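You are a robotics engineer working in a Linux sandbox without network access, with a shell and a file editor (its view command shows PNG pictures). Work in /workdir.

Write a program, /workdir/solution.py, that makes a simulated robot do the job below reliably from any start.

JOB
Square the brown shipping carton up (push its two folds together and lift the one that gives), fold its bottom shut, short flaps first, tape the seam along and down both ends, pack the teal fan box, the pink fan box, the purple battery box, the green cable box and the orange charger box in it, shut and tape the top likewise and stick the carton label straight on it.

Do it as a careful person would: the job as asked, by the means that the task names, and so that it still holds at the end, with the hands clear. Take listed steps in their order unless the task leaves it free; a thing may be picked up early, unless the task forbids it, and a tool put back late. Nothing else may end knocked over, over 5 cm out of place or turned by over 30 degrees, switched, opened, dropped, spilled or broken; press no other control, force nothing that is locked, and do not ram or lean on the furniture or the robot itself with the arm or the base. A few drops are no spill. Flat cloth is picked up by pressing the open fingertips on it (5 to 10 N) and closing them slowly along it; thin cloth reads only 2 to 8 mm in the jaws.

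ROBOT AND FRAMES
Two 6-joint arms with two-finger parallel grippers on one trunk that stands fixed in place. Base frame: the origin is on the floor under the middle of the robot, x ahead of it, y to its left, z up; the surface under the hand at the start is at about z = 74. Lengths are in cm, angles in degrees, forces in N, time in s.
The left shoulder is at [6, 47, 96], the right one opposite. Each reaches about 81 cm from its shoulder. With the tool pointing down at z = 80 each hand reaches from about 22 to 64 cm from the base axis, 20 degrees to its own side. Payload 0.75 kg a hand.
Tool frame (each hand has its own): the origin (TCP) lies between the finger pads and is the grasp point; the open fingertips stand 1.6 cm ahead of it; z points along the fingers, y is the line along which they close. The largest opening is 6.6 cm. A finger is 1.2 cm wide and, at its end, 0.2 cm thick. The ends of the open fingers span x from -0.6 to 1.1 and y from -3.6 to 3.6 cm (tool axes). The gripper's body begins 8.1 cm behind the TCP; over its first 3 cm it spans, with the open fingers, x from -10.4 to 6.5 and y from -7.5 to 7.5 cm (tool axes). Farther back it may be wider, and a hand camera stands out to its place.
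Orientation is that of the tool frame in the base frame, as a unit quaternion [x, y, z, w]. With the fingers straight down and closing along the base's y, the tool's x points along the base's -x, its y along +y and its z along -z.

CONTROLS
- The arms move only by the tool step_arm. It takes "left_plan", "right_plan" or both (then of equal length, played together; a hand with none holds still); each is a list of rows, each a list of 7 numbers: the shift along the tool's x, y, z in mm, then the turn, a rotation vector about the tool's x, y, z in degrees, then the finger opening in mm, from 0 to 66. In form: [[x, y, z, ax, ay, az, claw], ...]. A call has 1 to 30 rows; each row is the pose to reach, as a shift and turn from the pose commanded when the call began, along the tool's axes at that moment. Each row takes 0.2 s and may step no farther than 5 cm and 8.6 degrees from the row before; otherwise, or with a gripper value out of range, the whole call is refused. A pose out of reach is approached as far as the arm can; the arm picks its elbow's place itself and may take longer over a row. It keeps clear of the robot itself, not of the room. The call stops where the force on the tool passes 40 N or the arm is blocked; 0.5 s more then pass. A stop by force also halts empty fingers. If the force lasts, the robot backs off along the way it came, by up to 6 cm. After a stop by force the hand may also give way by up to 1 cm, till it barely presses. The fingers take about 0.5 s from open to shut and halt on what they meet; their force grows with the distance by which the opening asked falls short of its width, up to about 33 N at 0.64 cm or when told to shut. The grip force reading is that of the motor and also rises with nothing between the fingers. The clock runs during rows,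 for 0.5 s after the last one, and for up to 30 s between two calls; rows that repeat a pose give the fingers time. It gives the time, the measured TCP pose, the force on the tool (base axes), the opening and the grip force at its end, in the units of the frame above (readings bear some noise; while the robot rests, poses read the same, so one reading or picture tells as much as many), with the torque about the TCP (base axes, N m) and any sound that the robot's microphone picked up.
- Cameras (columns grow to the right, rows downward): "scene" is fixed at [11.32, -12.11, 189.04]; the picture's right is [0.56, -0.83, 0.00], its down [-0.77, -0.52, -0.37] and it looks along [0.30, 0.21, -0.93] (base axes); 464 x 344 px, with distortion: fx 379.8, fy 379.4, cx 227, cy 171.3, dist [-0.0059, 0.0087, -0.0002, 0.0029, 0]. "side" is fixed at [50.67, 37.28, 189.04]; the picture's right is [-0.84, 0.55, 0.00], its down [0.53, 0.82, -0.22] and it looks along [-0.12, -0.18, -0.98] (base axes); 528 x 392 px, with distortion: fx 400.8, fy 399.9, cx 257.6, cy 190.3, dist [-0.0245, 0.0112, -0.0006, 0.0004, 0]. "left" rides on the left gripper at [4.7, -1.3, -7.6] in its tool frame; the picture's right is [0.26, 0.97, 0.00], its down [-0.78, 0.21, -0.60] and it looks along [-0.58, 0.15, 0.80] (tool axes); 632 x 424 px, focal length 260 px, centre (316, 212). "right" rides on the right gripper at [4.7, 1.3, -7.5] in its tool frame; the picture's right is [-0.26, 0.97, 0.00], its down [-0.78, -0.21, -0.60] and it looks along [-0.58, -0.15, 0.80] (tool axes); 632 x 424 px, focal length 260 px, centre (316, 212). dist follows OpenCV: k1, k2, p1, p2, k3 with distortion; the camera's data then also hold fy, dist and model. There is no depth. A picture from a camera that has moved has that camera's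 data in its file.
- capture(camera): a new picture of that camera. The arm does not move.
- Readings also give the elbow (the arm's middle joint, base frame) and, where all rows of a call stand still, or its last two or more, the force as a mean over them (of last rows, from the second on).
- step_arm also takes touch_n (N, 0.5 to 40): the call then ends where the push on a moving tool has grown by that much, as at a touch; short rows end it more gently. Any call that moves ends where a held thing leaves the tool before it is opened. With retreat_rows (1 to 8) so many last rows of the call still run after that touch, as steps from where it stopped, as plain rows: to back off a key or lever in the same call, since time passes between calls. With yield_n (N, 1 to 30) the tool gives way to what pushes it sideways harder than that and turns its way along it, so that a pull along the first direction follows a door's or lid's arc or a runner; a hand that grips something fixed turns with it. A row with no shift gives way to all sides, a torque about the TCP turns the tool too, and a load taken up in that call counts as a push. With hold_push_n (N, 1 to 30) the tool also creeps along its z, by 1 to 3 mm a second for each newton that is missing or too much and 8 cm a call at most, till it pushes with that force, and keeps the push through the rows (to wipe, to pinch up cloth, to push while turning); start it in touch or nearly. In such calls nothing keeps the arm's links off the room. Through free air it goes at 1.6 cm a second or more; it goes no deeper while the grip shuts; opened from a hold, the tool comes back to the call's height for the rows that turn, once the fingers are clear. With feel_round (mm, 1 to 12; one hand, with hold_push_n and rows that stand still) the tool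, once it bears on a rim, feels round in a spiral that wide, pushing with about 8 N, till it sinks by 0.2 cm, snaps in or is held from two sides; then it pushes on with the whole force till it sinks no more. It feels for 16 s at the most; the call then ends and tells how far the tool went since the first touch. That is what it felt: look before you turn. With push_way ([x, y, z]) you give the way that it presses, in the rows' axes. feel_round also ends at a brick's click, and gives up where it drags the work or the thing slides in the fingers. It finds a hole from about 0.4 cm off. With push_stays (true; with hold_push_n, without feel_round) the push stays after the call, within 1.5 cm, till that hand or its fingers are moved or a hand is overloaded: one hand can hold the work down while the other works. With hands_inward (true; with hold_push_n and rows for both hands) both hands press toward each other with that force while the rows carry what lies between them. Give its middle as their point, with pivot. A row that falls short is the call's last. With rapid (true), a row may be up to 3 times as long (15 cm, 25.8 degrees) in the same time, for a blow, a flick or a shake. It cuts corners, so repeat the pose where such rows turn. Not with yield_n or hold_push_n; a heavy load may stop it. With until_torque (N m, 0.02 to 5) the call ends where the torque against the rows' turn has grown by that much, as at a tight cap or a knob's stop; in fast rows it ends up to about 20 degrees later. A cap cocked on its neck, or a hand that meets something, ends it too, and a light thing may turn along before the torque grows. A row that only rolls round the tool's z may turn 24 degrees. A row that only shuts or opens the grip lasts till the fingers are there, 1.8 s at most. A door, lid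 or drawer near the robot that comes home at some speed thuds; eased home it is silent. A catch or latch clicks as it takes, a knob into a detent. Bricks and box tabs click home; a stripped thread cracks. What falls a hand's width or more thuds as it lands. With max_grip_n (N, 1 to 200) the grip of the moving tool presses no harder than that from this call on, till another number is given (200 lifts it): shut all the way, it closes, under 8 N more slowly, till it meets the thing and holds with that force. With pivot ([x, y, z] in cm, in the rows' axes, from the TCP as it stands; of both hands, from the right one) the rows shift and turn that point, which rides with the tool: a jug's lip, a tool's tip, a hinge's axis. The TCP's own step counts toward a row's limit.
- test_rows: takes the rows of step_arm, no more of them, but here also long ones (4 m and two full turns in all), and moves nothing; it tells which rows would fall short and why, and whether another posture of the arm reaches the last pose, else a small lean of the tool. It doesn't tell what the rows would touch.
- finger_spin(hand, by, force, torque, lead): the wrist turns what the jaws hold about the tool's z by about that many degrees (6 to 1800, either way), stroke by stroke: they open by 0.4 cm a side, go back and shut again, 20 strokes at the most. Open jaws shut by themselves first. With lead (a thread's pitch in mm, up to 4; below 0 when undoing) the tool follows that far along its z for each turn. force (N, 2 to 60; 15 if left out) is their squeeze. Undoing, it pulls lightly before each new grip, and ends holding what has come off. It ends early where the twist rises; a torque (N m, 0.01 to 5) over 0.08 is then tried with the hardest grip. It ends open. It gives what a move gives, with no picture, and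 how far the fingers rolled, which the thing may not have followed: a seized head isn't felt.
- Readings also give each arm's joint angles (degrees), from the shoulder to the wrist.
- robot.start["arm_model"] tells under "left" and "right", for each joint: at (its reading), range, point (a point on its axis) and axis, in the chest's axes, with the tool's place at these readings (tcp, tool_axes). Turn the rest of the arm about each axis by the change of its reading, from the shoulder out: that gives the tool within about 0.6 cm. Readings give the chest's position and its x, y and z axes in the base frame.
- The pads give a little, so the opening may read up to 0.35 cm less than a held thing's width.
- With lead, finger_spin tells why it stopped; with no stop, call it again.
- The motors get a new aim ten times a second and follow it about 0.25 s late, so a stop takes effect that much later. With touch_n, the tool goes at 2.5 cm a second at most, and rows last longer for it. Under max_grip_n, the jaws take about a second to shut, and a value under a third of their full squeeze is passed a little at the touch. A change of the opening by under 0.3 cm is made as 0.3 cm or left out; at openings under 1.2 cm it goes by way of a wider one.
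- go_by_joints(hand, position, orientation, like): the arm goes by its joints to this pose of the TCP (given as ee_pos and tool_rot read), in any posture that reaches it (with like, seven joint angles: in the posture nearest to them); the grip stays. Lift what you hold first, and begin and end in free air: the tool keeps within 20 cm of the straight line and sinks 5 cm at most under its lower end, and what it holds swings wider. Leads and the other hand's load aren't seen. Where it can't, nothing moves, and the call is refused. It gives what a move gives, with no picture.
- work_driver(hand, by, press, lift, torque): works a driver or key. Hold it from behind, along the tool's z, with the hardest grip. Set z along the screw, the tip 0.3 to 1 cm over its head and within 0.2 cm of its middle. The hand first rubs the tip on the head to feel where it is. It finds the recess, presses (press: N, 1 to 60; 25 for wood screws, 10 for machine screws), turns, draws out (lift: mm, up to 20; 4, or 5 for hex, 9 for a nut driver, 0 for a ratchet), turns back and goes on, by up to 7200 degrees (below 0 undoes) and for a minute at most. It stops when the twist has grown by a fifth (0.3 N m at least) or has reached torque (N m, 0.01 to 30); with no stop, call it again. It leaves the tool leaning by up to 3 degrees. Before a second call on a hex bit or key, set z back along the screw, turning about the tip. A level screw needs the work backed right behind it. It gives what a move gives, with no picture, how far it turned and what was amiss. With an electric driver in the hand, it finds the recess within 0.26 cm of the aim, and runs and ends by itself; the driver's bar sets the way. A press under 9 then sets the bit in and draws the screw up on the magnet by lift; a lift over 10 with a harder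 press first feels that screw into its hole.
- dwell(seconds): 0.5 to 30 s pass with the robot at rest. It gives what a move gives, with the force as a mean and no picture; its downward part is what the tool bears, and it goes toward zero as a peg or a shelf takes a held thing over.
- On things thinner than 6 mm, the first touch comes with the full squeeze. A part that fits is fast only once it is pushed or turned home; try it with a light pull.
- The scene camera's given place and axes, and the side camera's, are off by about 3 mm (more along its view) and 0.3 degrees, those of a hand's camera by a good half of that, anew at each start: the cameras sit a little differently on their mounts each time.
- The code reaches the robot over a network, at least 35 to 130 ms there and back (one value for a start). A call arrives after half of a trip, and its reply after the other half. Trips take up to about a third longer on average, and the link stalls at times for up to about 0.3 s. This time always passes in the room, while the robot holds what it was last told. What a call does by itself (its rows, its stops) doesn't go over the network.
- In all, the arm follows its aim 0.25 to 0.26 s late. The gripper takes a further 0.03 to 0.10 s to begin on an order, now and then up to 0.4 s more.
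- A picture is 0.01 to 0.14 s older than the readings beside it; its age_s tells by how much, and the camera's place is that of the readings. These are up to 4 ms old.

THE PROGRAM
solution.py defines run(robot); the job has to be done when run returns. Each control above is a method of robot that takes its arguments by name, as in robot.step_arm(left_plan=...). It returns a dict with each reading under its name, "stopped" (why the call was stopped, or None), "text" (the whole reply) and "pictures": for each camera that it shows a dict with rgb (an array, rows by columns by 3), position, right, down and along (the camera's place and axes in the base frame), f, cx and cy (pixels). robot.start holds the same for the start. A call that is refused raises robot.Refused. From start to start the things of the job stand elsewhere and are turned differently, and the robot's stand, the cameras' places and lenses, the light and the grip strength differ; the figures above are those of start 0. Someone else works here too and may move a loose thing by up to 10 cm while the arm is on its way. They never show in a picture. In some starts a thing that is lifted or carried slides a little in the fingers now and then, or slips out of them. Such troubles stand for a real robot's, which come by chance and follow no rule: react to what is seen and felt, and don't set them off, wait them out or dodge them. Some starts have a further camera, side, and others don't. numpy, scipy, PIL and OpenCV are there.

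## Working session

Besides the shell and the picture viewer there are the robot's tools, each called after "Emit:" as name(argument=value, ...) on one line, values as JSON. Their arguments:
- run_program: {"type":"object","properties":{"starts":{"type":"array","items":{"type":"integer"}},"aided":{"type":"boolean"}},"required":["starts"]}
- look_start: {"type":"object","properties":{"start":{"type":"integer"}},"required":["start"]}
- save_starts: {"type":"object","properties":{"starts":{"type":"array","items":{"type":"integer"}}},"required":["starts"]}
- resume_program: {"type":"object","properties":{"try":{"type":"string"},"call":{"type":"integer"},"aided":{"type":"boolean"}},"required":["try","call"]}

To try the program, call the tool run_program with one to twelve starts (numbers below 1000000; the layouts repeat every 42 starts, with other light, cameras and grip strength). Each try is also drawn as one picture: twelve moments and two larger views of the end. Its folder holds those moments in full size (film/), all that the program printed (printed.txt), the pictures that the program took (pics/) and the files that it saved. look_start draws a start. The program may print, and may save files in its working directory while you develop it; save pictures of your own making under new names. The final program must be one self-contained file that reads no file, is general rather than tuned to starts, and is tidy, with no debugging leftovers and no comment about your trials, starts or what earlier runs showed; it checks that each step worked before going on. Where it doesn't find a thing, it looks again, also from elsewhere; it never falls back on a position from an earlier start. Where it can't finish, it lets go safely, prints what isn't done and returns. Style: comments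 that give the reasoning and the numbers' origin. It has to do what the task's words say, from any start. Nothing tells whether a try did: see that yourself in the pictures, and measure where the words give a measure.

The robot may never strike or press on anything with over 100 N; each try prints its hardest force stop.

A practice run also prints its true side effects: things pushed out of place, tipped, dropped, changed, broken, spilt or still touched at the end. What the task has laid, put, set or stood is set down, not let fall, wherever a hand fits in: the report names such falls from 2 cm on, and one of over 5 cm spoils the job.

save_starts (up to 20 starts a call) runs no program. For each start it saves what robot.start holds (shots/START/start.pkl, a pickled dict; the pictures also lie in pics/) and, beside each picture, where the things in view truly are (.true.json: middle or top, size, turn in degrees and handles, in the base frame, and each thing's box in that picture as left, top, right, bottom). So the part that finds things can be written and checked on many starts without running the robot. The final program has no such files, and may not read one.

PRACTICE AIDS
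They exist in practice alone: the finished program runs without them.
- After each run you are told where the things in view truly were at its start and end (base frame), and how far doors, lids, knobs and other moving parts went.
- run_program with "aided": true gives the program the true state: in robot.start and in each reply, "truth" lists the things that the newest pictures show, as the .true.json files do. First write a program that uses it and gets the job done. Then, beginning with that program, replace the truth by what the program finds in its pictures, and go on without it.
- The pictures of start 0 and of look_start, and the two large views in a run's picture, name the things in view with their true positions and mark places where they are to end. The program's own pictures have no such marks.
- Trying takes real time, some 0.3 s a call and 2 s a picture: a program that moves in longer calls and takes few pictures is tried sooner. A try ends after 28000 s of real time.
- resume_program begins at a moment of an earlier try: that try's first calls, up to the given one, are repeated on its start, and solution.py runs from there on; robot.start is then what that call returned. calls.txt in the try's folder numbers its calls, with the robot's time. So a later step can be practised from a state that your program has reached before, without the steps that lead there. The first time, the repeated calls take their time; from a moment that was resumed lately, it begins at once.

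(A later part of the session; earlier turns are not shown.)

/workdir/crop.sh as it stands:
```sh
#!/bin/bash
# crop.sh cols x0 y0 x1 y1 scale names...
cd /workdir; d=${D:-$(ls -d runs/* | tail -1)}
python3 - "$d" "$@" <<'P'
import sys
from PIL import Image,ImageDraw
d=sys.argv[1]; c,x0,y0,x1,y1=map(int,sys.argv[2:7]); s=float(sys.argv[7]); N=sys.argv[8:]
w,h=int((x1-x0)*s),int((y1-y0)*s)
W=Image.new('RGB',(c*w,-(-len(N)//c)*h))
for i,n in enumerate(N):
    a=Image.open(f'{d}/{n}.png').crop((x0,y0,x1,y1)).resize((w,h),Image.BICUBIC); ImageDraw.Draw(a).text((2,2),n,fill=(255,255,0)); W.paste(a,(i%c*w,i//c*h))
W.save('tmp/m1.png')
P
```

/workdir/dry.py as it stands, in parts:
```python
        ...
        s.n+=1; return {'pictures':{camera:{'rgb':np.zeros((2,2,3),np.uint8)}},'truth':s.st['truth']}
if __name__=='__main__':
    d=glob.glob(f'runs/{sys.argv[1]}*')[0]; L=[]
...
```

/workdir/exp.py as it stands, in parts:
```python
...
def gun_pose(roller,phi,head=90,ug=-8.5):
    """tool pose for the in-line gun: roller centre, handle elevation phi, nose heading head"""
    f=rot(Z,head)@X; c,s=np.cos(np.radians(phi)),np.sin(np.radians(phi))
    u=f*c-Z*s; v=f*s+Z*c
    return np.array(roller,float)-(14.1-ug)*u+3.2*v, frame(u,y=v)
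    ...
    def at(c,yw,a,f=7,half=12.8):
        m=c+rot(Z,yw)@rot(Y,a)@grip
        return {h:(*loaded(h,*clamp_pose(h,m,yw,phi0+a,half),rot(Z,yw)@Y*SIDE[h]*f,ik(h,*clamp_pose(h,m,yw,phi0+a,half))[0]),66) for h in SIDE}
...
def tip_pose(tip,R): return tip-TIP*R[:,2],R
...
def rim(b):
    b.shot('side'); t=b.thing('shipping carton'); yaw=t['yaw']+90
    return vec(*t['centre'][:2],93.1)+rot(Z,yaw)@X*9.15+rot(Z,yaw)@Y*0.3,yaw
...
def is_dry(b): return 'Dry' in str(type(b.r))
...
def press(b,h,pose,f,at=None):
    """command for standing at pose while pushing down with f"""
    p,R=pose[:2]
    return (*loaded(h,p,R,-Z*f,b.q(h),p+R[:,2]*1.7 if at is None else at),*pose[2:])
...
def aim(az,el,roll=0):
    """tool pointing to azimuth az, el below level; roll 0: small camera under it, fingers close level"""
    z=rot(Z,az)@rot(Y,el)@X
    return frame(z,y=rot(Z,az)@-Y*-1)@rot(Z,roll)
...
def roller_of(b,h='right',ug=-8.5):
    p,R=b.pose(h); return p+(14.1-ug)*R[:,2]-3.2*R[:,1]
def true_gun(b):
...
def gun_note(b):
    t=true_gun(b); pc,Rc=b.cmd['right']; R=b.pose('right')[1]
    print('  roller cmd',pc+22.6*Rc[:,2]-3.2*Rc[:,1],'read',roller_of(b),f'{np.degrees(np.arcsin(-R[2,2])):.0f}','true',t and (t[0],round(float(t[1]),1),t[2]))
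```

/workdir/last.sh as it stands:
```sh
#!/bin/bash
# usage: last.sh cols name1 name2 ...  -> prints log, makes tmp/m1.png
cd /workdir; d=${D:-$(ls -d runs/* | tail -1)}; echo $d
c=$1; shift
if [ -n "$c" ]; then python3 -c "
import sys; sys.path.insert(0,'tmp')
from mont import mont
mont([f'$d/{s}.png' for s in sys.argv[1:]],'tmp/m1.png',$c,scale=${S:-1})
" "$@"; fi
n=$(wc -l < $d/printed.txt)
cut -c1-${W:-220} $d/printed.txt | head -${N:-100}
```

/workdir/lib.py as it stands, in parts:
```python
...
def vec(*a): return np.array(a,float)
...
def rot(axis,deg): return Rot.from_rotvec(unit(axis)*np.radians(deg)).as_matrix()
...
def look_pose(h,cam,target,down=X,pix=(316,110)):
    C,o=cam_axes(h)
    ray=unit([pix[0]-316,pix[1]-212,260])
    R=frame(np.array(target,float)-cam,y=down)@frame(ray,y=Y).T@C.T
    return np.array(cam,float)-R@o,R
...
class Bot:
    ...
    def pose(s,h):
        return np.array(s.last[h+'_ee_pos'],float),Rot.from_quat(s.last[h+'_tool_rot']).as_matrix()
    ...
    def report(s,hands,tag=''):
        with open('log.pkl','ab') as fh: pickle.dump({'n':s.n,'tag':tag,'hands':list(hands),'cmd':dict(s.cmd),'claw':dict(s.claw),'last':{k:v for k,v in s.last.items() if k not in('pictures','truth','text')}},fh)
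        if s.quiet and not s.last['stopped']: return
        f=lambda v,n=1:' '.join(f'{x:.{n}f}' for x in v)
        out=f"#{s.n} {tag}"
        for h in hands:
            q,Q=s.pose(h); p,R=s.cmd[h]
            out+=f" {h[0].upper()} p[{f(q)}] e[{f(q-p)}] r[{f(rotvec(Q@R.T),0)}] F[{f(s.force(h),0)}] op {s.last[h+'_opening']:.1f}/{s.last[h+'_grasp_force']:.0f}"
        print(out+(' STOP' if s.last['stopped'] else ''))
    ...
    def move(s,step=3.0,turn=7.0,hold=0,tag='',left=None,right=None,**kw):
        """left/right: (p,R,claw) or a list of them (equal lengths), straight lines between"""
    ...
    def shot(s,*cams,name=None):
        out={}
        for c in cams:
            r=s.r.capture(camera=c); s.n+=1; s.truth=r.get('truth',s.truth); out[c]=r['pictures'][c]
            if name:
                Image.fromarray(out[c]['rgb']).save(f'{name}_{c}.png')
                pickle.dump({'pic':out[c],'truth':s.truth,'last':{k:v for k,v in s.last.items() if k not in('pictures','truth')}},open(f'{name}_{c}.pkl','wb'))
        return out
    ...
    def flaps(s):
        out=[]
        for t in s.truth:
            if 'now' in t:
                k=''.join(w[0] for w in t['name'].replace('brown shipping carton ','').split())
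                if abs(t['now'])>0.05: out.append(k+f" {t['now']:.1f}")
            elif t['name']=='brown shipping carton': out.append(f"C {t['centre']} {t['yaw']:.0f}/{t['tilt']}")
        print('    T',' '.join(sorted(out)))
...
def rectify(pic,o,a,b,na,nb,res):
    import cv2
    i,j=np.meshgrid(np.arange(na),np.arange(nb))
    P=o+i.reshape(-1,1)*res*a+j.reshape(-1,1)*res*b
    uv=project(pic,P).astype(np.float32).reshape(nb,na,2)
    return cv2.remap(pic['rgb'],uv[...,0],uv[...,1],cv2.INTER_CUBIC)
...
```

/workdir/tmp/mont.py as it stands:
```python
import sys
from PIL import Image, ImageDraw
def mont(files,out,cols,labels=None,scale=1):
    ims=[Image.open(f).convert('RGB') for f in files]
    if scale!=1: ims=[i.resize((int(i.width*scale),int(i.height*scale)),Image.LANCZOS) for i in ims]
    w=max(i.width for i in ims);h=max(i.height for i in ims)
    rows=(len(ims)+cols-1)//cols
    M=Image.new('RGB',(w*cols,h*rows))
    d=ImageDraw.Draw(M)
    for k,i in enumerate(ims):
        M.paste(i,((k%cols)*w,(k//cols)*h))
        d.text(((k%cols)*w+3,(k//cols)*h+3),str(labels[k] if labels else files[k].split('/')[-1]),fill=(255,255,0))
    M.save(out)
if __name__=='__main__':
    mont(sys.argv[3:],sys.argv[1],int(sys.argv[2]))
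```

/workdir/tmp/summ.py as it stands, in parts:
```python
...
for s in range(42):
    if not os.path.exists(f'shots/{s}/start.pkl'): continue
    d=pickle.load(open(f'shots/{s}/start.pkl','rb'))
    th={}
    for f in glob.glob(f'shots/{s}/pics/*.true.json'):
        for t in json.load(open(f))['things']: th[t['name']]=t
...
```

Emit:
resume_program(try="048_start13", call=124, aided=true)

```text
start 13: the program ran to its end; ended at 200 s after 26 calls; force stops 0; side effects: set carton back bottom is still touched; set carton front bottom is still touched; set gun is still touched; picture: runs/050_start13/film.png
truly, at the start (base frame, cm): brown shipping carton middle [31.7, 21.4, 74.2], turned -85.0 degrees; teal fan box middle [54.3, 35.9, 77.3], turned 176.0 degrees; brown shipping carton inside top [27.3, 21.0, 83.3], turned -85.0 degrees; pink fan box middle [52.5, 50.7, 77.3], turned -108.0 degrees; purple battery box middle [24.6, 47.3, 75.2], turned 79.0 degrees; green cable box middle [35.6, 38.8, 75.2], turned -166.0 degrees; orange charger box middle [32.9, 48.0, 75.7], turned -128.0 degrees; carton label middle [59.6, -34.6, 81.5], turned -96.0 degrees; brown shipping carton back wall middle [33.1, 3.4, 75.2], turned to 178.0 degrees (shut 90.0, open 0.0); brown shipping carton back bottom flap middle [23.5, 2.7, 75.2], turned to 0.0 degrees (shut 90.0, open 0.0); brown shipping carton right wall middle [33.4, -0.1, 74.5], turned to 2.0 degrees (shut 90.0, open 0.0); brown shipping carton right bottom flap middle [24.2, -0.8, 74.5], turned to -0.0 degrees (shut 90.0, open 0.0); brown shipping carton back top flap middle [42.7, 4.2, 75.2], turned to 0.0 degrees (shut 90.0, open 0.0); brown shipping carton right top flap middle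 [42.6, 0.7, 74.5], turned to -0.0 degrees (shut 90.0, open 0.0); brown shipping carton front bottom flap middle [22.1, 20.6, 74.2], turned to 0.0 degrees (shut 90.0, open 0.0); brown shipping carton left wall middle [31.4, 24.9, 74.9], turned to 2.0 degrees (shut 90.0, open 0.0)
truly, at the end (base frame, cm): brown shipping carton middle [22.8, -0.4, 88.1], turned -92.0 degrees; teal fan box middle [54.7, 35.8, 77.3], turned 177.0 degrees; brown shipping carton inside top [32.0, -0.7, 92.6], turned -92.0 degrees; pink fan box middle [52.5, 50.7, 77.3], turned -108.0 degrees; purple battery box middle [24.6, 47.3, 75.2], turned 79.0 degrees; green cable box middle [35.6, 38.8, 75.2], turned -166.0 degrees; orange charger box middle [32.9, 48.0, 75.7], turned -128.0 degrees; carton label middle [59.6, -34.6, 81.5], turned -96.0 degrees; brown shipping carton left bottom flap middle [32.2, 7.3, 92.8], turned to 90.0 degrees (shut 90.0, open 0.0); brown shipping carton back bottom flap middle [36.6, -1.0, 93.2], turned to 90.2 degrees (shut 90.0, open 0.0); brown shipping carton front bottom flap middle [27.4, -0.5, 93.2], turned to 90.2 degrees (shut 90.0, open 0.0); brown shipping carton back wall middle [41.2, -1.2, 88.1], turned to 90.7 degrees (shut 90.0, open 0.0); red tape gun middle [31.4, -25.0, 98.7], turned 92.0 degrees; brown shipping carton right bottom flap middle [31.8, -8.9, 92.8], turned to 90.0 degrees (shut 90.0, open 0.0); brown shipping carton back top flap middle [40.9, -1.2, 78.5], turned to 3.7 degrees (shut 90.0, open 0.0); brown shipping carton right wall middle [31.6, -13.5, 88.1], turned to 89.3 degrees (shut 90.0, open 0.0)
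truly, parts that move: brown shipping carton back wall turns from 90 (shut) to 0 (open) degrees: 178 at the start, 90.7 to 178 on the way, 90.7 at the end; brown shipping carton back bottom flap turns from 90 (shut) to 0 (open) degrees: 0 at the start, 0 to 90.3 on the way, 90.2 at the end; brown shipping carton right wall turns from 90 (shut) to 0 (open) degrees: 2 at the start, 2 to 89.3 on the way, 89.3 at the end; brown shipping carton right bottom flap turns from 90 (shut) to 0 (open) degrees: -0 at the start, -0 to 90 on the way, 90 at the end; brown shipping carton back top flap turns from 90 (shut) to 0 (open) degrees: 0 at the start, 0 to 4.1 on the way, 3.7 at the end; brown shipping carton right top flap turns from 90 (shut) to 0 (open) degrees: -0 at the start, -0 to -0 on the way, -0 at the end; brown shipping carton front bottom flap turns from 90 (shut) to 0 (open) degrees: 0 at the start, 0 to 90.3 on the way, 90.2 at the end; brown shipping carton left wall turns from 90 (shut) to 0 (open) degrees: 2 at the start, 2 to 2 on the way, 2 at the end
7] r[3 -2 -0] F[1 -2 8] op 2.2/33
    {'heard': 'rip'}
  roller cmd [31.22 -3.58 91.18] read [31.78 -3.14 93.48] 45 true (array([32.06, -1.22, 94.55]), 40.5, 88.0)
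#3  R p[31.4 -21.7 111.3] e[-0.4 0.4 1.4] r[3 -2 0] F[3 3 7] op 2.3/32
    {'heard': 'rip'}
  roller cmd [31.8  -9.88 90.57] read [31.81 -8.48 92.68] 46 true (array([32.17, -5.82, 94.43]), 39.1, 88.0)
#5  R p[31.4 -29.4 109.7] e[-0.1 0.3 1.0] r[2 -1 0] F[2 2 4] op 2.3/33
    {'heard': 'rip, rip'}
  roller cmd [ 31.36 -15.89  90.51] read [ 31.67 -14.81  92.08] 42 true (array([ 32.47, -11.76,  94.51]), 33.7, 87.0)
#7  R p[31.1 -33.1 108.1] e[-0.2 -0.2 0.4] r[1 -1 0] F[0 0 0] op 2.3/33
    {'heard': 'rip'}
  roller cmd [ 31.19 -17.23  91.01] read [ 31.41 -17.19  91.7 ] 38 true (array([ 32.52, -14.13,  94.66]), 28.6, 87.0)
#9  R p[31.0 -36.2 106.7] e[-0.3 -0.4 -0.0] r[0 -1 0] F[1 -0 -3] op 2.2/33
  roller cmd [ 31.27 -18.38  91.94] read [ 31.17 -18.81  91.93] 32 true (array([ 32.23, -17.74,  92.8 ]), 30.7, 88.0)
#11  R p[30.9 -35.7 104.6] e[-0.3 -0.5 -0.0] r[0 -1 0] F[-0 -1 -2] op 2.2/33
  roller cmd [ 30.99 -17.51  90.15] read [ 30.88 -17.98  90.17] 31 true (array([ 32.14, -16.98,  90.93]), 29.9, 88.0)
#13  R p[31.1 -33.7 104.7] e[0.1 -1.3 -0.3] r[-0 -0 -1] F[3 -8 -2] op 2.3/33
    {'heard': 'rip'}
  roller cmd [ 30.59 -14.3   91.14] read [ 31.11 -15.65  90.72] 30 true (array([ 32.06, -15.96,  89.91]), 33.8, 89.0)
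#15  R p[31.1 -33.6 100.1] e[0.1 -1.2 0.0] r[-0 -1 -1] F[0 -11 2] op 2.3/33
    {'heard': 'rip'}
  roller cmd [ 30.57 -14.32  86.13] read [ 31.3  -15.62  86.02] 30 true (array([ 32.41, -16.01,  85.27]), 34.0, 88.0)
#17  R p[31.5 -29.0 104.5] e[0.6 -2.1 -0.6] r[-1 -1 -2] F[1 -14 -1] op 2.3/33
  roller cmd [ 30.51 -13.68  86.51] read [ 31.78 -16.05  85.75] 47 true (array([ 32.08, -16.88,  84.74]), 51.7, 89.0)
#19  R p[31.9 -23.8 108.7] e[1.2 -2.8 0.6] r[-0 -3 -3] F[-3 -20 10] op 2.3/33
  roller cmd [ 30.23 -13.58  86.48] read [ 32.86 -16.59  87.03] 63 true (array([ 32.22, -18.47,  85.84]), 69.2, 87.0)
#21  R p[31.6 -24.9 107.0] e[0.3 -1.0 0.5] r[0 -1 -1] F[1 -4 3] op 2.3/33
  roller cmd [ 31.19 -17.46  84.56] read [ 32.18 -18.34  85.1 ] 65 true (array([ 31.8 , -20.13,  84.04]), 70.6, 90.0)
#23  R p[31.4 -30.0 106.5] e[0.1 -0.4 -0.3] r[0 -0 -0] F[5 3 -3] op 2.3/33
    {'heard': 'snap'}
  roller cmd [ 31.3 -23.   85. ] read [ 31.55 -23.32  84.72] 65 true (array([ 31.39, -24.82,  83.74]), 69.8, 92.0)
    T C [22.8, -0.4, 88.1] -92/90 bbf 90.2 btf 3.7 bw 90.7 fbf 90.2 lbf 90.0 rbf 90.0 rw 89.3
```

```bash
cd /workdir; ./crop.sh 4 70 70 240 220 2 a_scene c_scene d_scene e_scene f_scene g_scene h_scene i_scene j_scene k_scene l_scene; cp tmp/m1.png tmp/m2.png; N=0 ./last.sh 2 l_side l_right
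```

```text
runs/050_start13
```

View /workdir/tmp/m2.png

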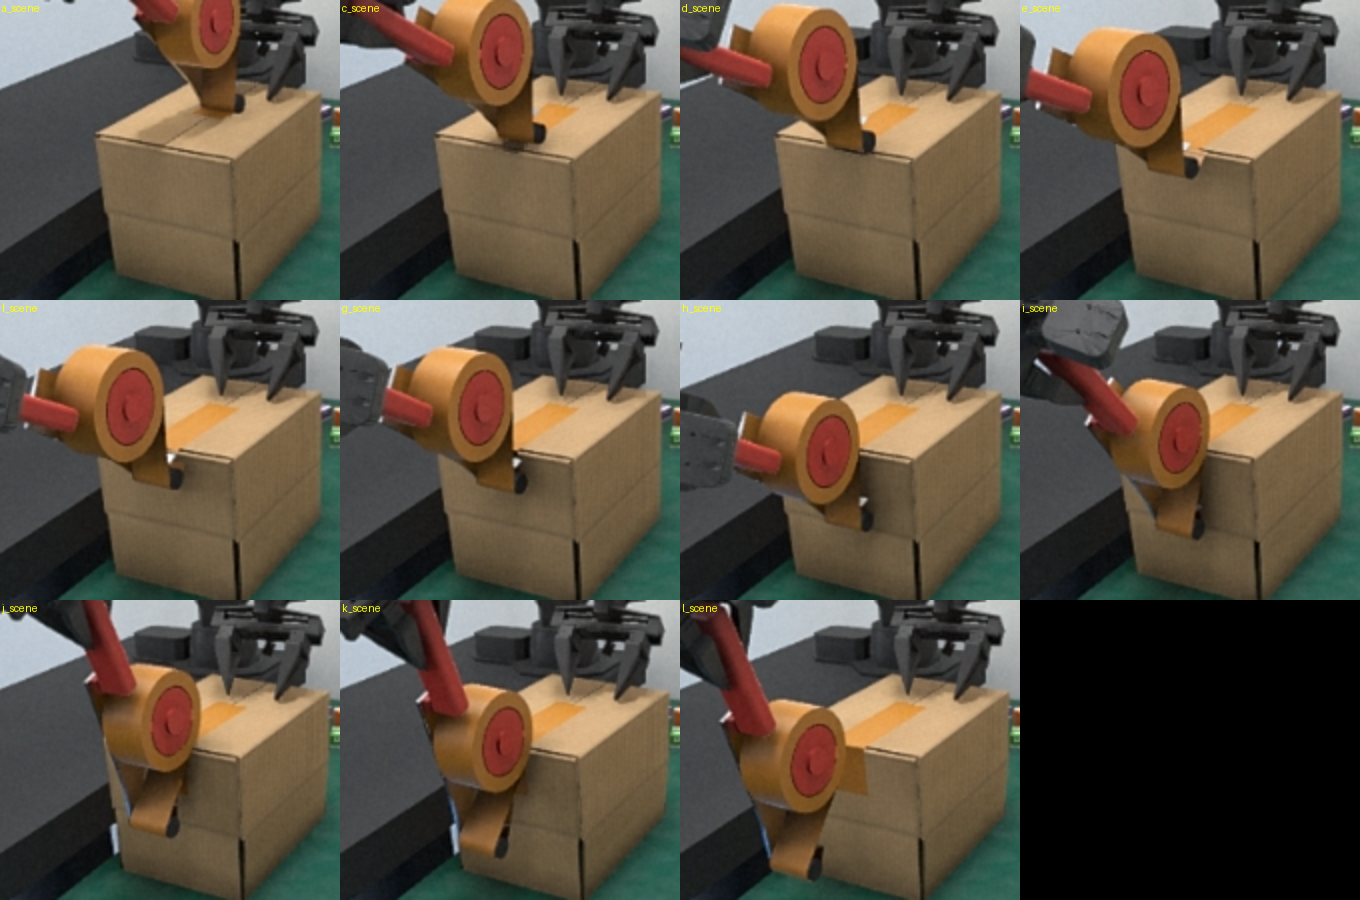

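View /workdir/tmp/m1.png

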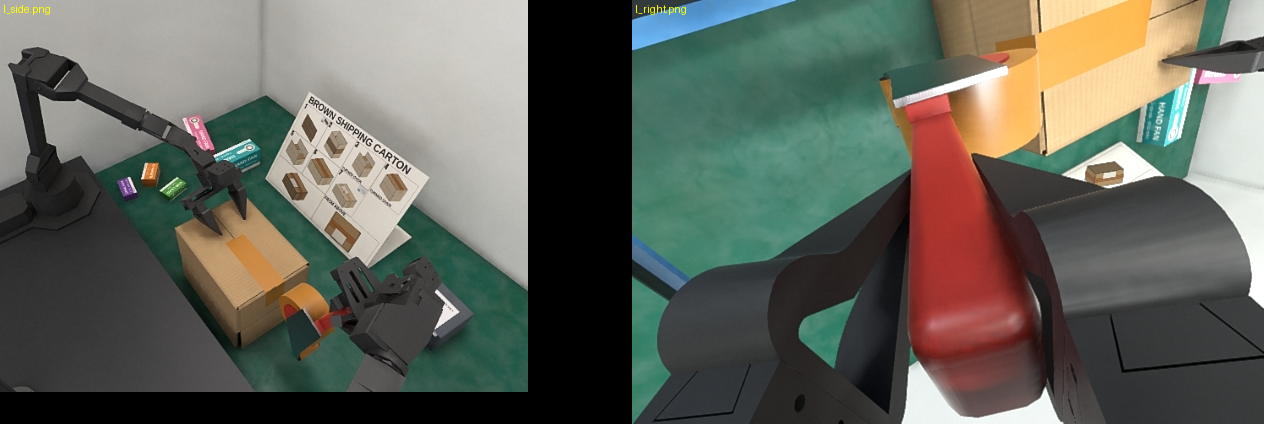

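```bash
cd /workdir; cat > tmp/plate.py <<'E'
import sys; sys.path.insert(0,'/workdir')
from lib import *
import cv2,glob
out=[]
for s in (0,5,9):
    st=pickle.load(open(f'shots/{s}/start.pkl','rb'))
    for c in ('scene','side','right'):
        f=glob.glob(f'shots/{s}/pics/*{c}.true.json')
        T=json.load(open(f[0])); T=T if isinstance(T,list) else T.get('things',T)
        g=[t for t in T if 'gun' in t['name']]
        if not g: continue
        g=g[0]; pic=st['pictures'][c]; G=rot(Z,g['yaw']); 
        o=vec(*g['centre'][:2],74.3)+G@vec(-17,9,0)
        im=rectify(pic,o,G@X,-G@Y,34*13,18*13,1/13)
        for u in range(-15,16,5): cv2.line(im,((u+17)*13,0),((u+17)*13,6),(255,255,0))
        for v in range(-8,9,2): cv2.line(im,(0,(9-v)*13),(6,(9-v)*13),(255,255,0))
        cv2.putText(im,f'{s} {c}',(8,20),0,0.5,(255,255,255)); out.append(im)
while len(out)%3: out.append(out[0]*0)
Image.fromarray(np.vstack([np.hstack(out[i:i+3]) for i in range(0,len(out),3)])).save('tmp/m1.png')
E
python3 tmp/plate.py
```

```text
(no output)
```

View /workdir/tmp/m1.png

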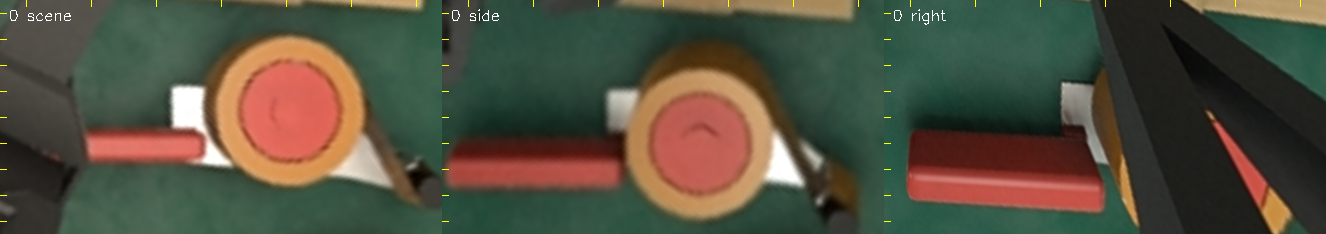

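```bash
cd /workdir; ls shots/5 shots/5/pics; cat > tmp/lay.py <<'E'
import sys; sys.path.insert(0,'/workdir')
from lib import *
import cv2,glob
def truth(s):
    D={}
    for f in glob.glob(f'shots/{s}/pics/*.true.json'):
        T=json.load(open(f)); T=T if isinstance(T,list) else T.get('things',T)
        for t in T: D[t['name']]=t
    return D
if __name__=='__main__':
    out=[]; k=2.0
    for s in range(42):
        D=truth(s); im=np.full((int(62*k),int(130*k),3),255,np.uint8)
        P=lambda p:(int((65-p[1])*k),int((76-p[0])*k))
        def rect(c,yaw,a,bb,col):
            G=rot(Z,yaw); pts=[P(vec(c[0],c[1],0)+G@vec(i*a/2,j*bb/2,0)) for i,j in((1,1),(1,-1),(-1,-1),(-1,1))]
            cv2.polylines(im,[np.array(pts)],True,col,1)
        for n,t in D.items():
            if 'gun' in n: rect(t['centre'],t['yaw'],30.7,12.5,(255,0,0))
            elif 'label' in n: rect(t['centre'],t['yaw'],*t['size'][:2],(0,0,255))
            elif n.endswith('box'): rect(t['centre'],t['yaw'],*t['size'][:2],(0,150,150))
            elif n=='brown shipping carton': rect(vec(*t['centre'])+rot(Z,t['yaw'])@vec(9,0,0),t['yaw'],43,28,(160,100,0))
        rect((31,-15),0,18.6,25.7,(0,200,0)); cv2.putText(im,str(s),(2,12),0,0.4,(0,0,0)); im[0]=0; im[:,0]=0
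        out.append(im)
    Image.fromarray(np.vstack([np.hstack(out[i:i+6]) for i in range(0,42,6)])).save('tmp/m1.png')
    print(truth(5).keys()); print(truth(5)['carton label'])
E
python3 tmp/lay.py
```

```text
shots/5:
pics
start.pkl

shots/5/pics:
000_left.json
000_left.png
000_left.true.json
000_right.json
000_right.png
000_right.true.json
000_scene.json
000_scene.png
000_scene.true.json
000_side.json
000_side.png
000_side.true.json
dict_keys(['brown shipping carton', 'teal fan box', 'brown shipping carton inside', 'pink fan box', 'purple battery box', 'green cable box', 'orange charger box', 'carton label', 'brown shipping carton back wall', 'brown shipping carton back bottom flap', 'brown shipping carton right wall', 'brown shipping carton right bottom flap', 'brown shipping carton back top flap', 'brown shipping carton front bottom flap', 'brown shipping carton left wall', 'brown shipping carton left bottom flap'])
{'name': 'carton label', 'centre': [49.5, -39.0, 81.5], 'size': [7.6, 11.4, 0.0], 'yaw': -90.0, 'tilt': 0, 'foot_top_z': [81.4, 81.6]}
```

View /workdir/tmp/m1.png

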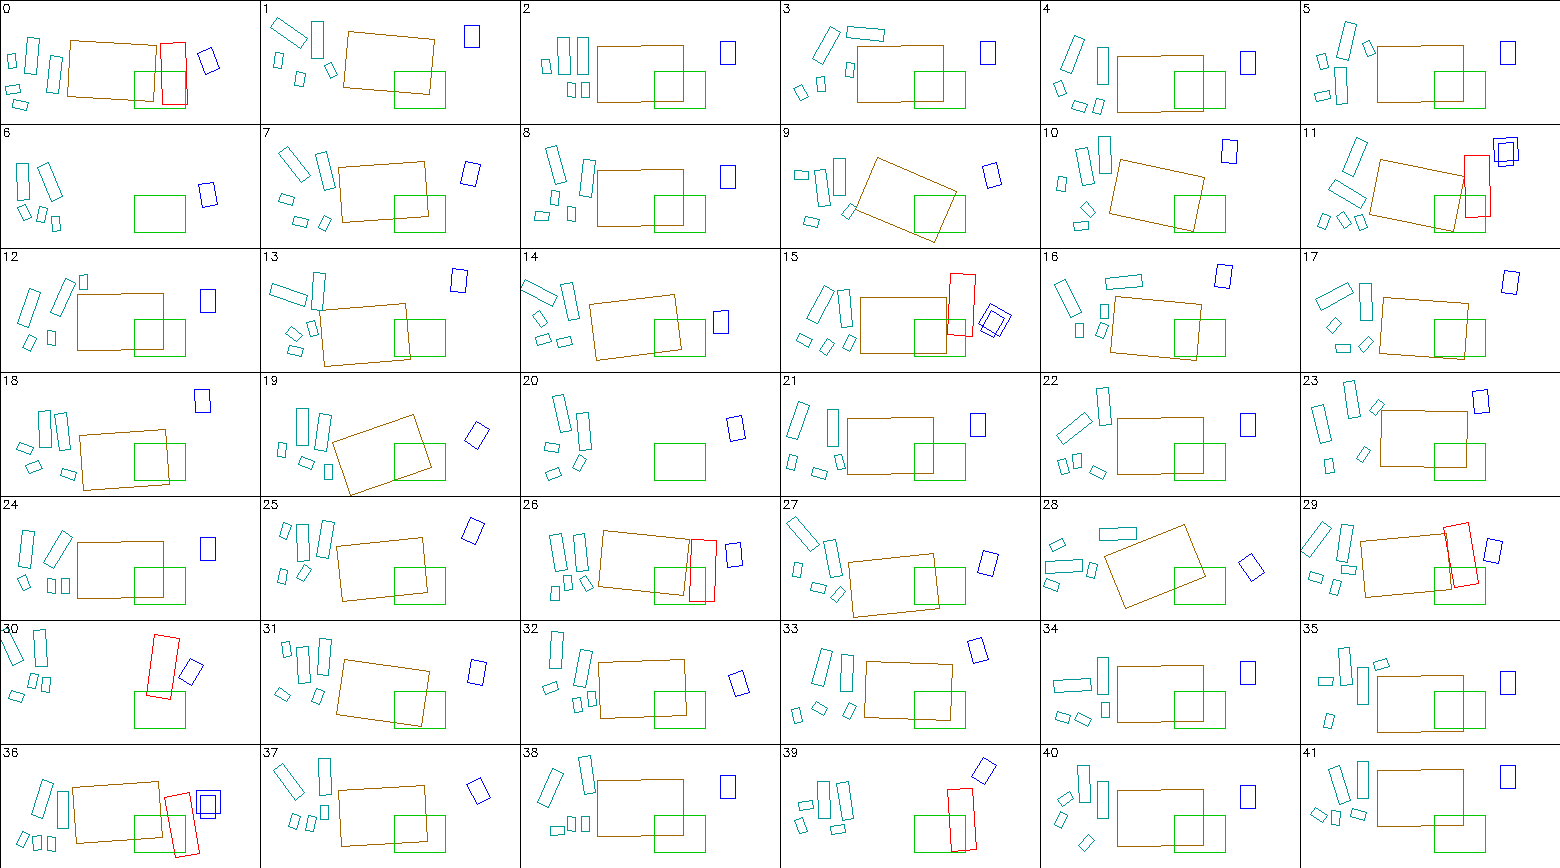

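```bash
cd /workdir; cat dry.py; tail -3 runs/050_start13/calls.txt; cat > solution.py <<'E'
import sys
sys.path.insert(0,'/workdir')
from exp import *
def run(robot):
    b=Bot(robot); b.quiet=False
    def peek(n,cams=('scene','side')):
        b.shot(*cams,name=n); gun_note(b); b.flaps()
    b.move(right=[gun_pose(vec(31,-27,92),65),gun_pose(vec(31,-30,102),50)])
    p,R=b.pose('left')
    W=lambda y,z:(*tip_pose(vec(31.5,y,z),aim(-90,35)),66)
    b.move(left=[(p+Z*3,R),W(16,97),W(15,87),W(12,87)])
    b.move(left=W(-2.5,87),step=1.2); peek('a')
    b.move(left=[W(1,87),W(3,98)])
    if is_dry(b): c,yaw=vec(31.5,-15,93.3),0
    else: c,yaw=rim(b); c[2]=93.3
    print(c,yaw)
    C=rot(Z,yaw); at=lambda x,y,z:c+C@vec(x,y,z)
    H=lambda z:(*tip_pose(at(-6.3,5,z),aim(yaw-25,45)),66)
    b.move(left=[H(5),press(b,'left',H(-0.5),14)],step=1.5); peek('b')
    G=lambda y,z,phi:(*gun_pose(at(-0.3,y,z),phi,yaw+90),0)
    b.move(right=[G(5,8,45),G(15.5,4,55),G(16,0,66),G(15,-3,76),G(14,-6,80)],turn=5); peek('c')
    b.move(right=G(10.8,-6,83),step=0.8,hold=1); peek('d')
    b.move(right=[G(10.8,-4,80),G(11,-3,76),G(11.5,-1.5,70)],step=0.8,turn=3); peek('e')
    b.move(right=[G(12,0,66),G(12,1.5,62)],step=0.8,turn=3); peek('f')
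    b.move(right=[G(9,0,60),G(7,-1.5,58)],step=0.8,turn=3); peek('g')
    b.move(right=[G(-14,-2,48),G(-15.5,-1.5,42)],step=1.2,turn=3); peek('h')
E
python3 dry.py 050_start13 2>&1 | cut -c1-200 | tail -40
```

```text
"""kinematic dry run: python dry.py RUN [entry]  - follows the rows perfectly, tells what is out of reach"""
import sys,pickle,runpy,io,contextlib,os,glob
from lib import *
class Dry:
    class Refused(Exception): pass
    def __init__(s,last,truth=()):
        s.st=dict(last); s.st['truth']=list(truth); s.start=s.st; s.n=0; s.t=0
        s.P={h:(np.array(last[h+'_ee_pos']),Rot.from_quat(last[h+'_tool_rot']).as_matrix()) for h in SIDE}
        s.q={h:np.delete(last[h+'_joint angles'],2) for h in SIDE}
    def out(s):
        d={k:v for k,v in s.st.items() if k in KNOWN}; d['stopped']=None
        for h in SIDE:
            d[h+'_ee_pos']=list(s.P[h][0]); d[h+'_tool_rot']=list(Rot.from_matrix(s.P[h][1]).as_quat()); d[h+'_joint angles']=list(np.insert(s.q[h],2,0)); d[h+'_ft_force']=[0,0,0]
        s.n+=1; return d
    def step_arm(s,**k):
        for h in SIDE:
            if h+'_plan' not in k: continue
            p0,R0=s.P[h]; bad=[]; prev=(p0,R0)
            for i,r in enumerate(k[h+'_plan']):
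                P=(p0+R0@np.array(r[:3])/10,R0@Rot.from_rotvec(np.radians(r[3:6])).as_matrix())
                if not rows_ok(prev,P,5,8.6): bad.append(f'{i}:step')
                prev=P; q=nearest_ik(h,*P,s.q[h])
                if q is None: bad.append(f'{i}:reach')
                else:
                    if margin(q)<1: bad.append(f'{i}:lim{q.round()}')
                    elif np.abs(q-s.q[h]).max()>30: bad.append(f'{i}:jump{q.round()}')
                    s.q[h]=q
                s.P[h]=P
            if bad: print('call',s.n+1,h,bad[:2],len(bad),s.P[h][0],file=sys.stderr)
        s.t+=0.5+0.2*len(k.get('left_plan',k.get('right_plan')))
        return s.out()
    def dwell(s,seconds): return s.out()
    def capture(s,camera):
        s.n+=1; return {'pictures':{camera:{'rgb':np.zeros((2,2,3),np.uint8)}},'truth':s.st['truth']}
if __name__=='__main__':
    d=glob.glob(f'runs/{sys.argv[1]}*')[0]; L=[]
    with open(d+'/log.pkl','rb') as f:
        try:
            while True: L.append(pickle.load(f))
        except EOFError: pass
    last=L[-1]['last'] if len(sys.argv)<3 else [l for l in L if l['n']<=int(sys.argv[2])][-1]['last']
    truth=[]
    for f in sorted(glob.glob(d+'/*_*.pkl'),key=os.path.getmtime): truth=pickle.load(open(f,'rb'))['truth']+truth
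    os.makedirs('tmp/dry',exist_ok=True); os.chdir('tmp/dry')
    r=Dry(last,truth)
    with contextlib.redirect_stdout(io.StringIO()): runpy.run_path('../../solution.py')['run'](r)
    print('dry ok',r.n,'calls',round(r.t),'s; last call of',d,open('../../'+d+'/calls.txt').read().split('\n')[-2])
148 199.6 s capture
149 199.8 s capture
150 199.9 s capture
call 7 left ['3:jump[ 62.   6. 108.  13.  12. -14.]', '4:jump[ 66.   8. 105. -20.  15.  24.]'] 2 [25.13 -8.63 93.42]
dry ok 27 calls 31 s; last call of runs/050_start13 150 199.9 s capture
```

```bash
cd /workdir; sed -i 's/aim(yaw-25,45)),66)/aim(yaw-25,55)),66)/; s/b.move(left=\[W(1,87),W(3,98)\])/b.move(left=[W(1,87),W(3,98),tip_pose(vec(28,2,99),aim(-70,62))])/' solution.py; python3 dry.py 050_start13 2>&1 | cut -c1-200 | tail
```

```text
dry ok 27 calls 31 s; last call of runs/050_start13 150 199.9 s capture
```

Emit:
resume_program(try="050_start13", call=150, aided=true)

```text
start 13: the program ran to its end; ended at 235 s after 28 calls; force stops 0; side effects: set carton front bottom is still touched; set gun is still touched; picture: runs/051_start13/film.png
truly, at the start (base frame, cm): brown shipping carton middle [31.7, 21.4, 74.2], turned -85.0 degrees; teal fan box middle [54.3, 35.9, 77.3], turned 176.0 degrees; brown shipping carton inside top [27.3, 21.0, 83.3], turned -85.0 degrees; pink fan box middle [52.5, 50.7, 77.3], turned -108.0 degrees; purple battery box middle [24.6, 47.3, 75.2], turned 79.0 degrees; green cable box middle [35.6, 38.8, 75.2], turned -166.0 degrees; orange charger box middle [32.9, 48.0, 75.7], turned -128.0 degrees; carton label middle [59.6, -34.6, 81.5], turned -96.0 degrees; brown shipping carton back wall middle [33.1, 3.4, 75.2], turned to 178.0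 degrees (shut 90.0, open 0.0); brown shipping carton back bottom flap middle [23.5, 2.7, 75.2], turned to 0.0 degrees (shut 90.0, open 0.0); brown shipping carton right wall middle [33.4, -0.1, 74.5], turned to 2.0 degrees (shut 90.0, open 0.0); brown shipping carton right bottom flap middle [24.2, -0.8, 74.5], turned to -0.0 degrees (shut 90.0, open 0.0); brown shipping carton back top flap middle [42.7, 4.2, 75.2], turned to 0.0 degrees (shut 90.0, open 0.0); brown shipping carton right top flap middle [42.6, 0.7, 74.5], turned to -0.0 degrees (shut 90.0, open 0.0); brown shipping carton front bottom flap middle [22.1, 20.6, 74.2], turned to 0.0 degrees (shut 90.0, open 0.0); brown shipping carton left wall middle [31.4, 24.9, 74.9], turned to 2.0 degrees (shut 90.0, open 0.0)
truly, at the end (base frame, cm): brown shipping carton middle [22.8, -15.9, 88.1], turned -85.0 degrees; teal fan box middle [54.7, 35.8, 77.3], turned 177.0 degrees; brown shipping carton inside top [32.0, -15.0, 92.6], turned -85.0 degrees; pink fan box middle [52.5, 50.7, 77.3], turned -108.0 degrees; purple battery box middle [24.6, 47.3, 75.2], turned 79.0 degrees; green cable box middle [35.6, 38.8, 75.2], turned -166.0 degrees; orange charger box middle [32.9, 48.0, 75.7], turned -128.0 degrees; carton label middle [59.6, -34.6, 81.5], turned -96.0 degrees; brown shipping carton front bottom flap middle [27.4, -15.4, 93.2], turned to 90.3 degrees (shut 90.0, open 0.0); brown shipping carton left bottom flap middle [31.2, -7.0, 92.8], turned to 90.0 degrees (shut 90.0, open 0.0); red tape gun middle [33.8, -35.6, 106.3], turned 93.0 degrees; brown shipping carton back bottom flap middle [36.6, -14.8, 93.2], turned to 90.1 degrees (shut 90.0, open 0.0); brown shipping carton right bottom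 flap middle [32.8, -23.2, 92.8], turned to 90.0 degrees (shut 90.0, open 0.0); brown shipping carton front top flap middle [22.7, -15.9, 78.5], turned to -1.5 degrees (shut 90.0, open 0.0); brown shipping carton back wall middle [41.1, -14.3, 88.1], turned to 90.7 degrees (shut 90.0, open 0.0); brown shipping carton right wall middle [33.2, -27.7, 88.1], turned to 89.3 degrees (shut 90.0, open 0.0)
truly, parts that move: brown shipping carton back wall turns from 90 (shut) to 0 (open) degrees: 178 at the start, 90.7 to 178 on the way, 90.7 at the end; brown shipping carton back bottom flap turns from 90 (shut) to 0 (open) degrees: 0 at the start, 0 to 90.3 on the way, 90.1 at the end; brown shipping carton right wall turns from 90 (shut) to 0 (open) degrees: 2 at the start, 2 to 89.3 on the way, 89.3 at the end; brown shipping carton right bottom flap turns from 90 (shut) to 0 (open) degrees: -0 at the start, -0 to 90 on the way, 90 at the end; brown shipping carton back top flap turns from 90 (shut) to 0 (open) degrees: 0 at the start, 0 to 4.1 on the way, 0.7 at the end; brown shipping carton right top flap turns from 90 (shut) to 0 (open) degrees: -0 at the start, -0 to -0 on the way, -0 at the end; brown shipping carton front bottom flap turns from 90 (shut) to 0 (open) degrees: 0 at the start, 0 to 90.3 on the way, 90.3 at the end; brown shipping carton left wall turns from 90 (shut) to 0 (open) degrees: 2 at the start, 2 to 89.2 on the way, 89.2 at the end
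1.0] e[-0.5 -0.8 -0.4] r[1 -0 -1] F[-2 1 -6] op 2.3/33
#2  L p[31.5 13.5 88.8] e[-0.0 0.0 0.8] r[-1 -1 -1] F[-3 2 1] op 6.6/0
#3  L p[31.7 -1.0 89.1] e[0.2 0.1 1.0] r[-1 -1 0] F[-3 4 1] op 6.6/0
  roller cmd [ 31. -30. 102.] read [ 30.71 -30.56 101.97] 49 true (array([ 30.87, -31.51, 100.87]), 53.8, 89.0)
    T C [22.4, -15.6, 88.1] -84/90 bbf 90.2 btf 0.7 bw 90.8 fbf 90.2 ftf 0.7 lbf 90.0 lw 89.2
#6  L p[27.6 3.1 101.3] e[-0.1 0.3 0.8] r[-1 -1 -0] F[-2 4 -1] op 6.6/0
[ 31.47 -14.35  93.3 ] 6.0
#8  L p[23.9 -9.4 95.5] e[0.8 -0.3 4.0] r[-2 -4 -1] F[-2 5 25] op 6.6/0
  roller cmd [ 31. -30. 102.] read [ 30.79 -30.51 102.04] 49 true (array([ 30.87, -31.51, 100.87]), 53.8, 89.0)
    T C [22.9, -15.6, 88.1] -84/90 bbf 90.2 bw 90.7 fbf 90.2 ftf -2.4 lbf 90.0 rbf 90.0 rw 89.3
#11  R p[29.2 -1.2 110.4] e[-0.6 -0.0 0.3] r[0 -1 0] F[1 2 -2] op 2.2/33
  roller cmd [29.71 -0.45 87.3 ] read [29.35 -0.31 87.61] 80 true (array([29.58, -1.02, 86.57]), 80.4, 103.0)
    T C [23.0, -15.6, 88.1] -84/90 bbf 90.2 bw 90.7 fbf 90.2 ftf -2.6 lbf 90.0 rbf 90.0 rw 89.3
#14  R p[29.1 -2.3 109.3] e[-0.9 0.9 -0.9] r[0 0 1] F[6 15 1] op 2.2/33
  roller cmd [30.04 -3.64 87.3 ] read [29.16 -2.6  86.44] 83 true (array([29.17, -1.33, 85.48]), 78.5, 103.0)
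    T C [22.9, -15.8, 88.1] -85/90 bbf 90.1 bw 90.7 fbf 90.2 ftf -2.3 lbf 90.0 rbf 90.0 rw 89.3
#17  R p[30.3 -7.5 113.4] e[-0.2 0.1 -0.7] r[-1 -0 -0] F[6 9 -0] op 2.2/33
  roller cmd [29.97 -2.94 91.8 ] read [29.85 -3.09 91.05] 71 true (array([29.49, -1.14, 90.7 ]), 65.2, 99.0)
    T C [22.9, -15.8, 88.1] -85/90 bbf 90.1 bw 90.7 fbf 90.2 ftf -2.3 lbf 90.0 rbf 90.0 rw 89.3
#20  R p[30.5 -10.1 115.7] e[-0.2 0.1 -0.6] r[-1 -0 0] F[5 6 1] op 2.2/33
  roller cmd [29.92 -2.44 94.8 ] read [29.73 -2.73 94.12] 63 true (array([29.42, -1.6 , 93.69]), 60.0, 98.0)
    T C [23.0, -15.8, 88.1] -85/90 bbf 90.1 bw 90.7 fbf 90.2 ftf -2.3 lbf 90.0 rbf 90.0 rw 89.3
#23  R p[30.3 -15.4 113.6] e[-1.1 1.2 0.9] r[3 -0 2] F[3 11 2] op 2.3/33
  roller cmd [30.44 -7.41 91.8 ] read [29.21 -5.26 93.18] 55 true (array([28.79, -2.13, 94.01]), 47.6, 97.0)
    T C [22.8, -15.8, 88.1] -85/90 bbf 90.1 bw 90.7 fbf 90.2 ftf -1.6 lbf 90.0 rbf 90.0 rw 89.3
#26  R p[34.0 -44.7 109.3] e[-0.3 -0.4 0.0] r[1 -1 -0] F[-1 1 -0] op 2.3/33
    {'heard': 'rip, rip, rip, rip'}
  roller cmd [ 32.79 -29.79  91.8 ] read [ 32.83 -29.8   92.09] 41 true (array([ 33.31, -26.31,  94.58]), 32.0, 93.0)
    T C [22.8, -15.9, 88.1] -85/90 bbf 90.1 bw 90.7 fbf 90.3 ftf -1.5 lbf 90.0 rbf 90.0 rw 89.3
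```

```bash
cd /workdir; ./crop.sh 4 130 130 400 392 1.3 b_side c_side d_side e_side f_side g_side h_side; cp tmp/m1.png tmp/m2.png; ./crop.sh 4 40 0 300 300 1.3 c_scene d_scene g_scene h_scene;  python3 - <<'P'
from PIL import Image
a=Image.open('tmp/m2.png');b=Image.open('tmp/m1.png')
W=Image.new('RGB',(max(a.width,b.width),a.height+b.height));W.paste(a,(0,0));W.paste(b,(0,a.height));W.save('tmp/m1.png')
P
```

```text
(no output)
```

View /workdir/tmp/m1.png

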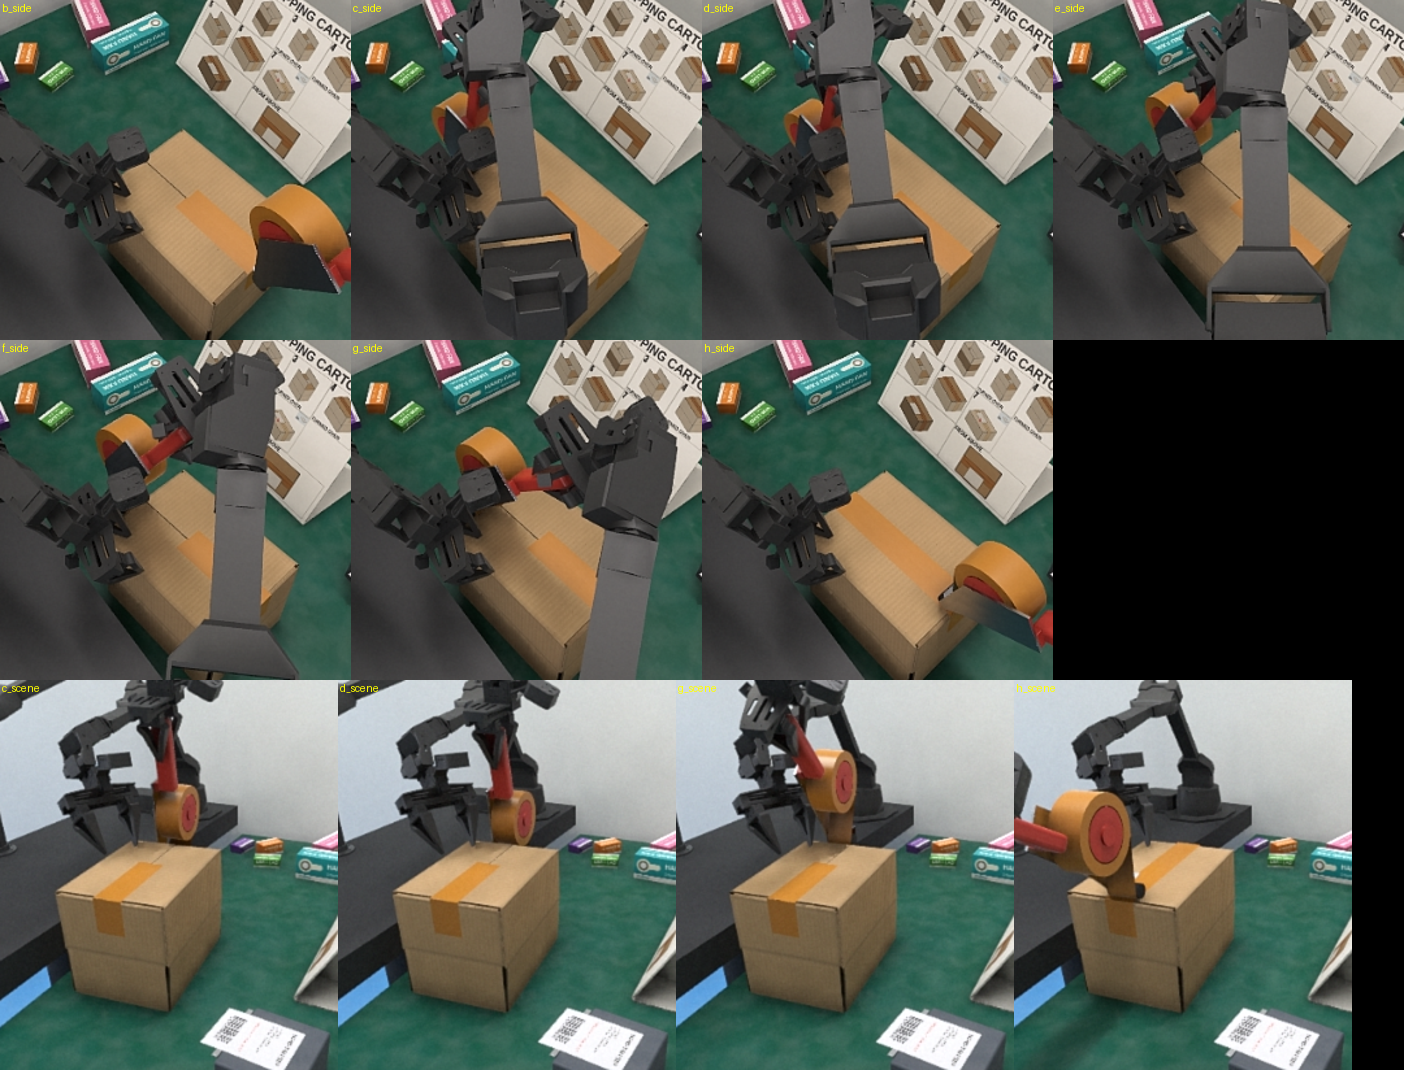

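```bash
cd /workdir; cat > solution.py <<'E'
import sys
sys.path.insert(0,'/workdir')
from exp import *
def run(robot):
    b=Bot(robot); b.quiet=False
    def peek(n,cams=('scene','right')):
        b.shot(*cams,name=n); t=true_gun(b)
        if t: print('   true',C.T@(t[0]-c),round(t[1]),t[2],'read',C.T@(roller_of(b)-c))
    b.move(right=[gun_pose(vec(31,-30,92),65),gun_pose(vec(31,-33,102),50)])
    p,R=b.pose('left')
    W=lambda y,z:(*tip_pose(vec(31.5,y,z),aim(-93,30)),66)
    b.move(left=[(p+Z*3,R),W(16,97),W(15,87),W(12,87)])
    b.move(left=W(-6.5,87),step=1.2)
    b.move(left=[W(-3,87),W(0,98),tip_pose(vec(26,-2,99),aim(-70,62))])
    if is_dry(b): c,yaw=vec(31.5,-19,93.3),0
    else: c,yaw=rim(b); c[2]=93.3
    print(c,yaw)
    C=rot(Z,yaw); at=lambda x,y,z:c+C@vec(x,y,z)
    H=lambda z:(*tip_pose(at(-6.8,6,z),aim(yaw-15,50)),66)
    b.move(left=[H(5),press(b,'left',H(-0.5),10)],step=1.5)
    G=lambda y,z,phi:(*gun_pose(at(0.3,y,z),phi,yaw+90),0)
    b.move(right=[G(5,8,45),G(16.5,4,55),G(17,0,66),G(16,-3,76),G(14.5,-4.5,84)],turn=5); peek('c')
    b.move(right=G(12.5,-4.5,88),step=0.8,hold=1); peek('d')
    b.move(right=G(10.8,-4.5,89),step=0.8,hold=1); peek('e')
    b.move(right=G(10.8,-2.5,87),step=0.8,turn=3); peek('f')
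    b.move(right=G(11,0,80),step=0.8,turn=3); peek('g')
    b.move(right=G(11,2,72),step=0.8,turn=3); peek('h')
    b.move(right=[G(9,1,66),G(7,-1.5,62)],step=0.8,turn=3); peek('i')
    b.move(right=[G(-14,-2,48),G(-15.5,-1.5,42)],step=1.2,turn=3); peek('j')
    b.move(right=[G(-16.5,0,38),G(-16.5,-2.5,35),G(-12.5,-2.5,35),G(-12.5,-8,35)],step=1,turn=3); peek('k')
    b.move(right=[G(-13.5,-8,50),G(-16,-8,65),G(-23,-8,65)],step=1.5,turn=4); peek('l')
    p,R=b.pose('left'); b.move(left=[(p+Z*4,R),look_pose('left',at(0,33,8),at(0,13,-3),down=-Z)]); b.shot('left','side',name='m')
E
python3 dry.py 050_start13 2>&1 | cut -c1-200 | tail
```

```text
dry ok 38 calls 46 s; last call of runs/050_start13 150 199.9 s capture
```

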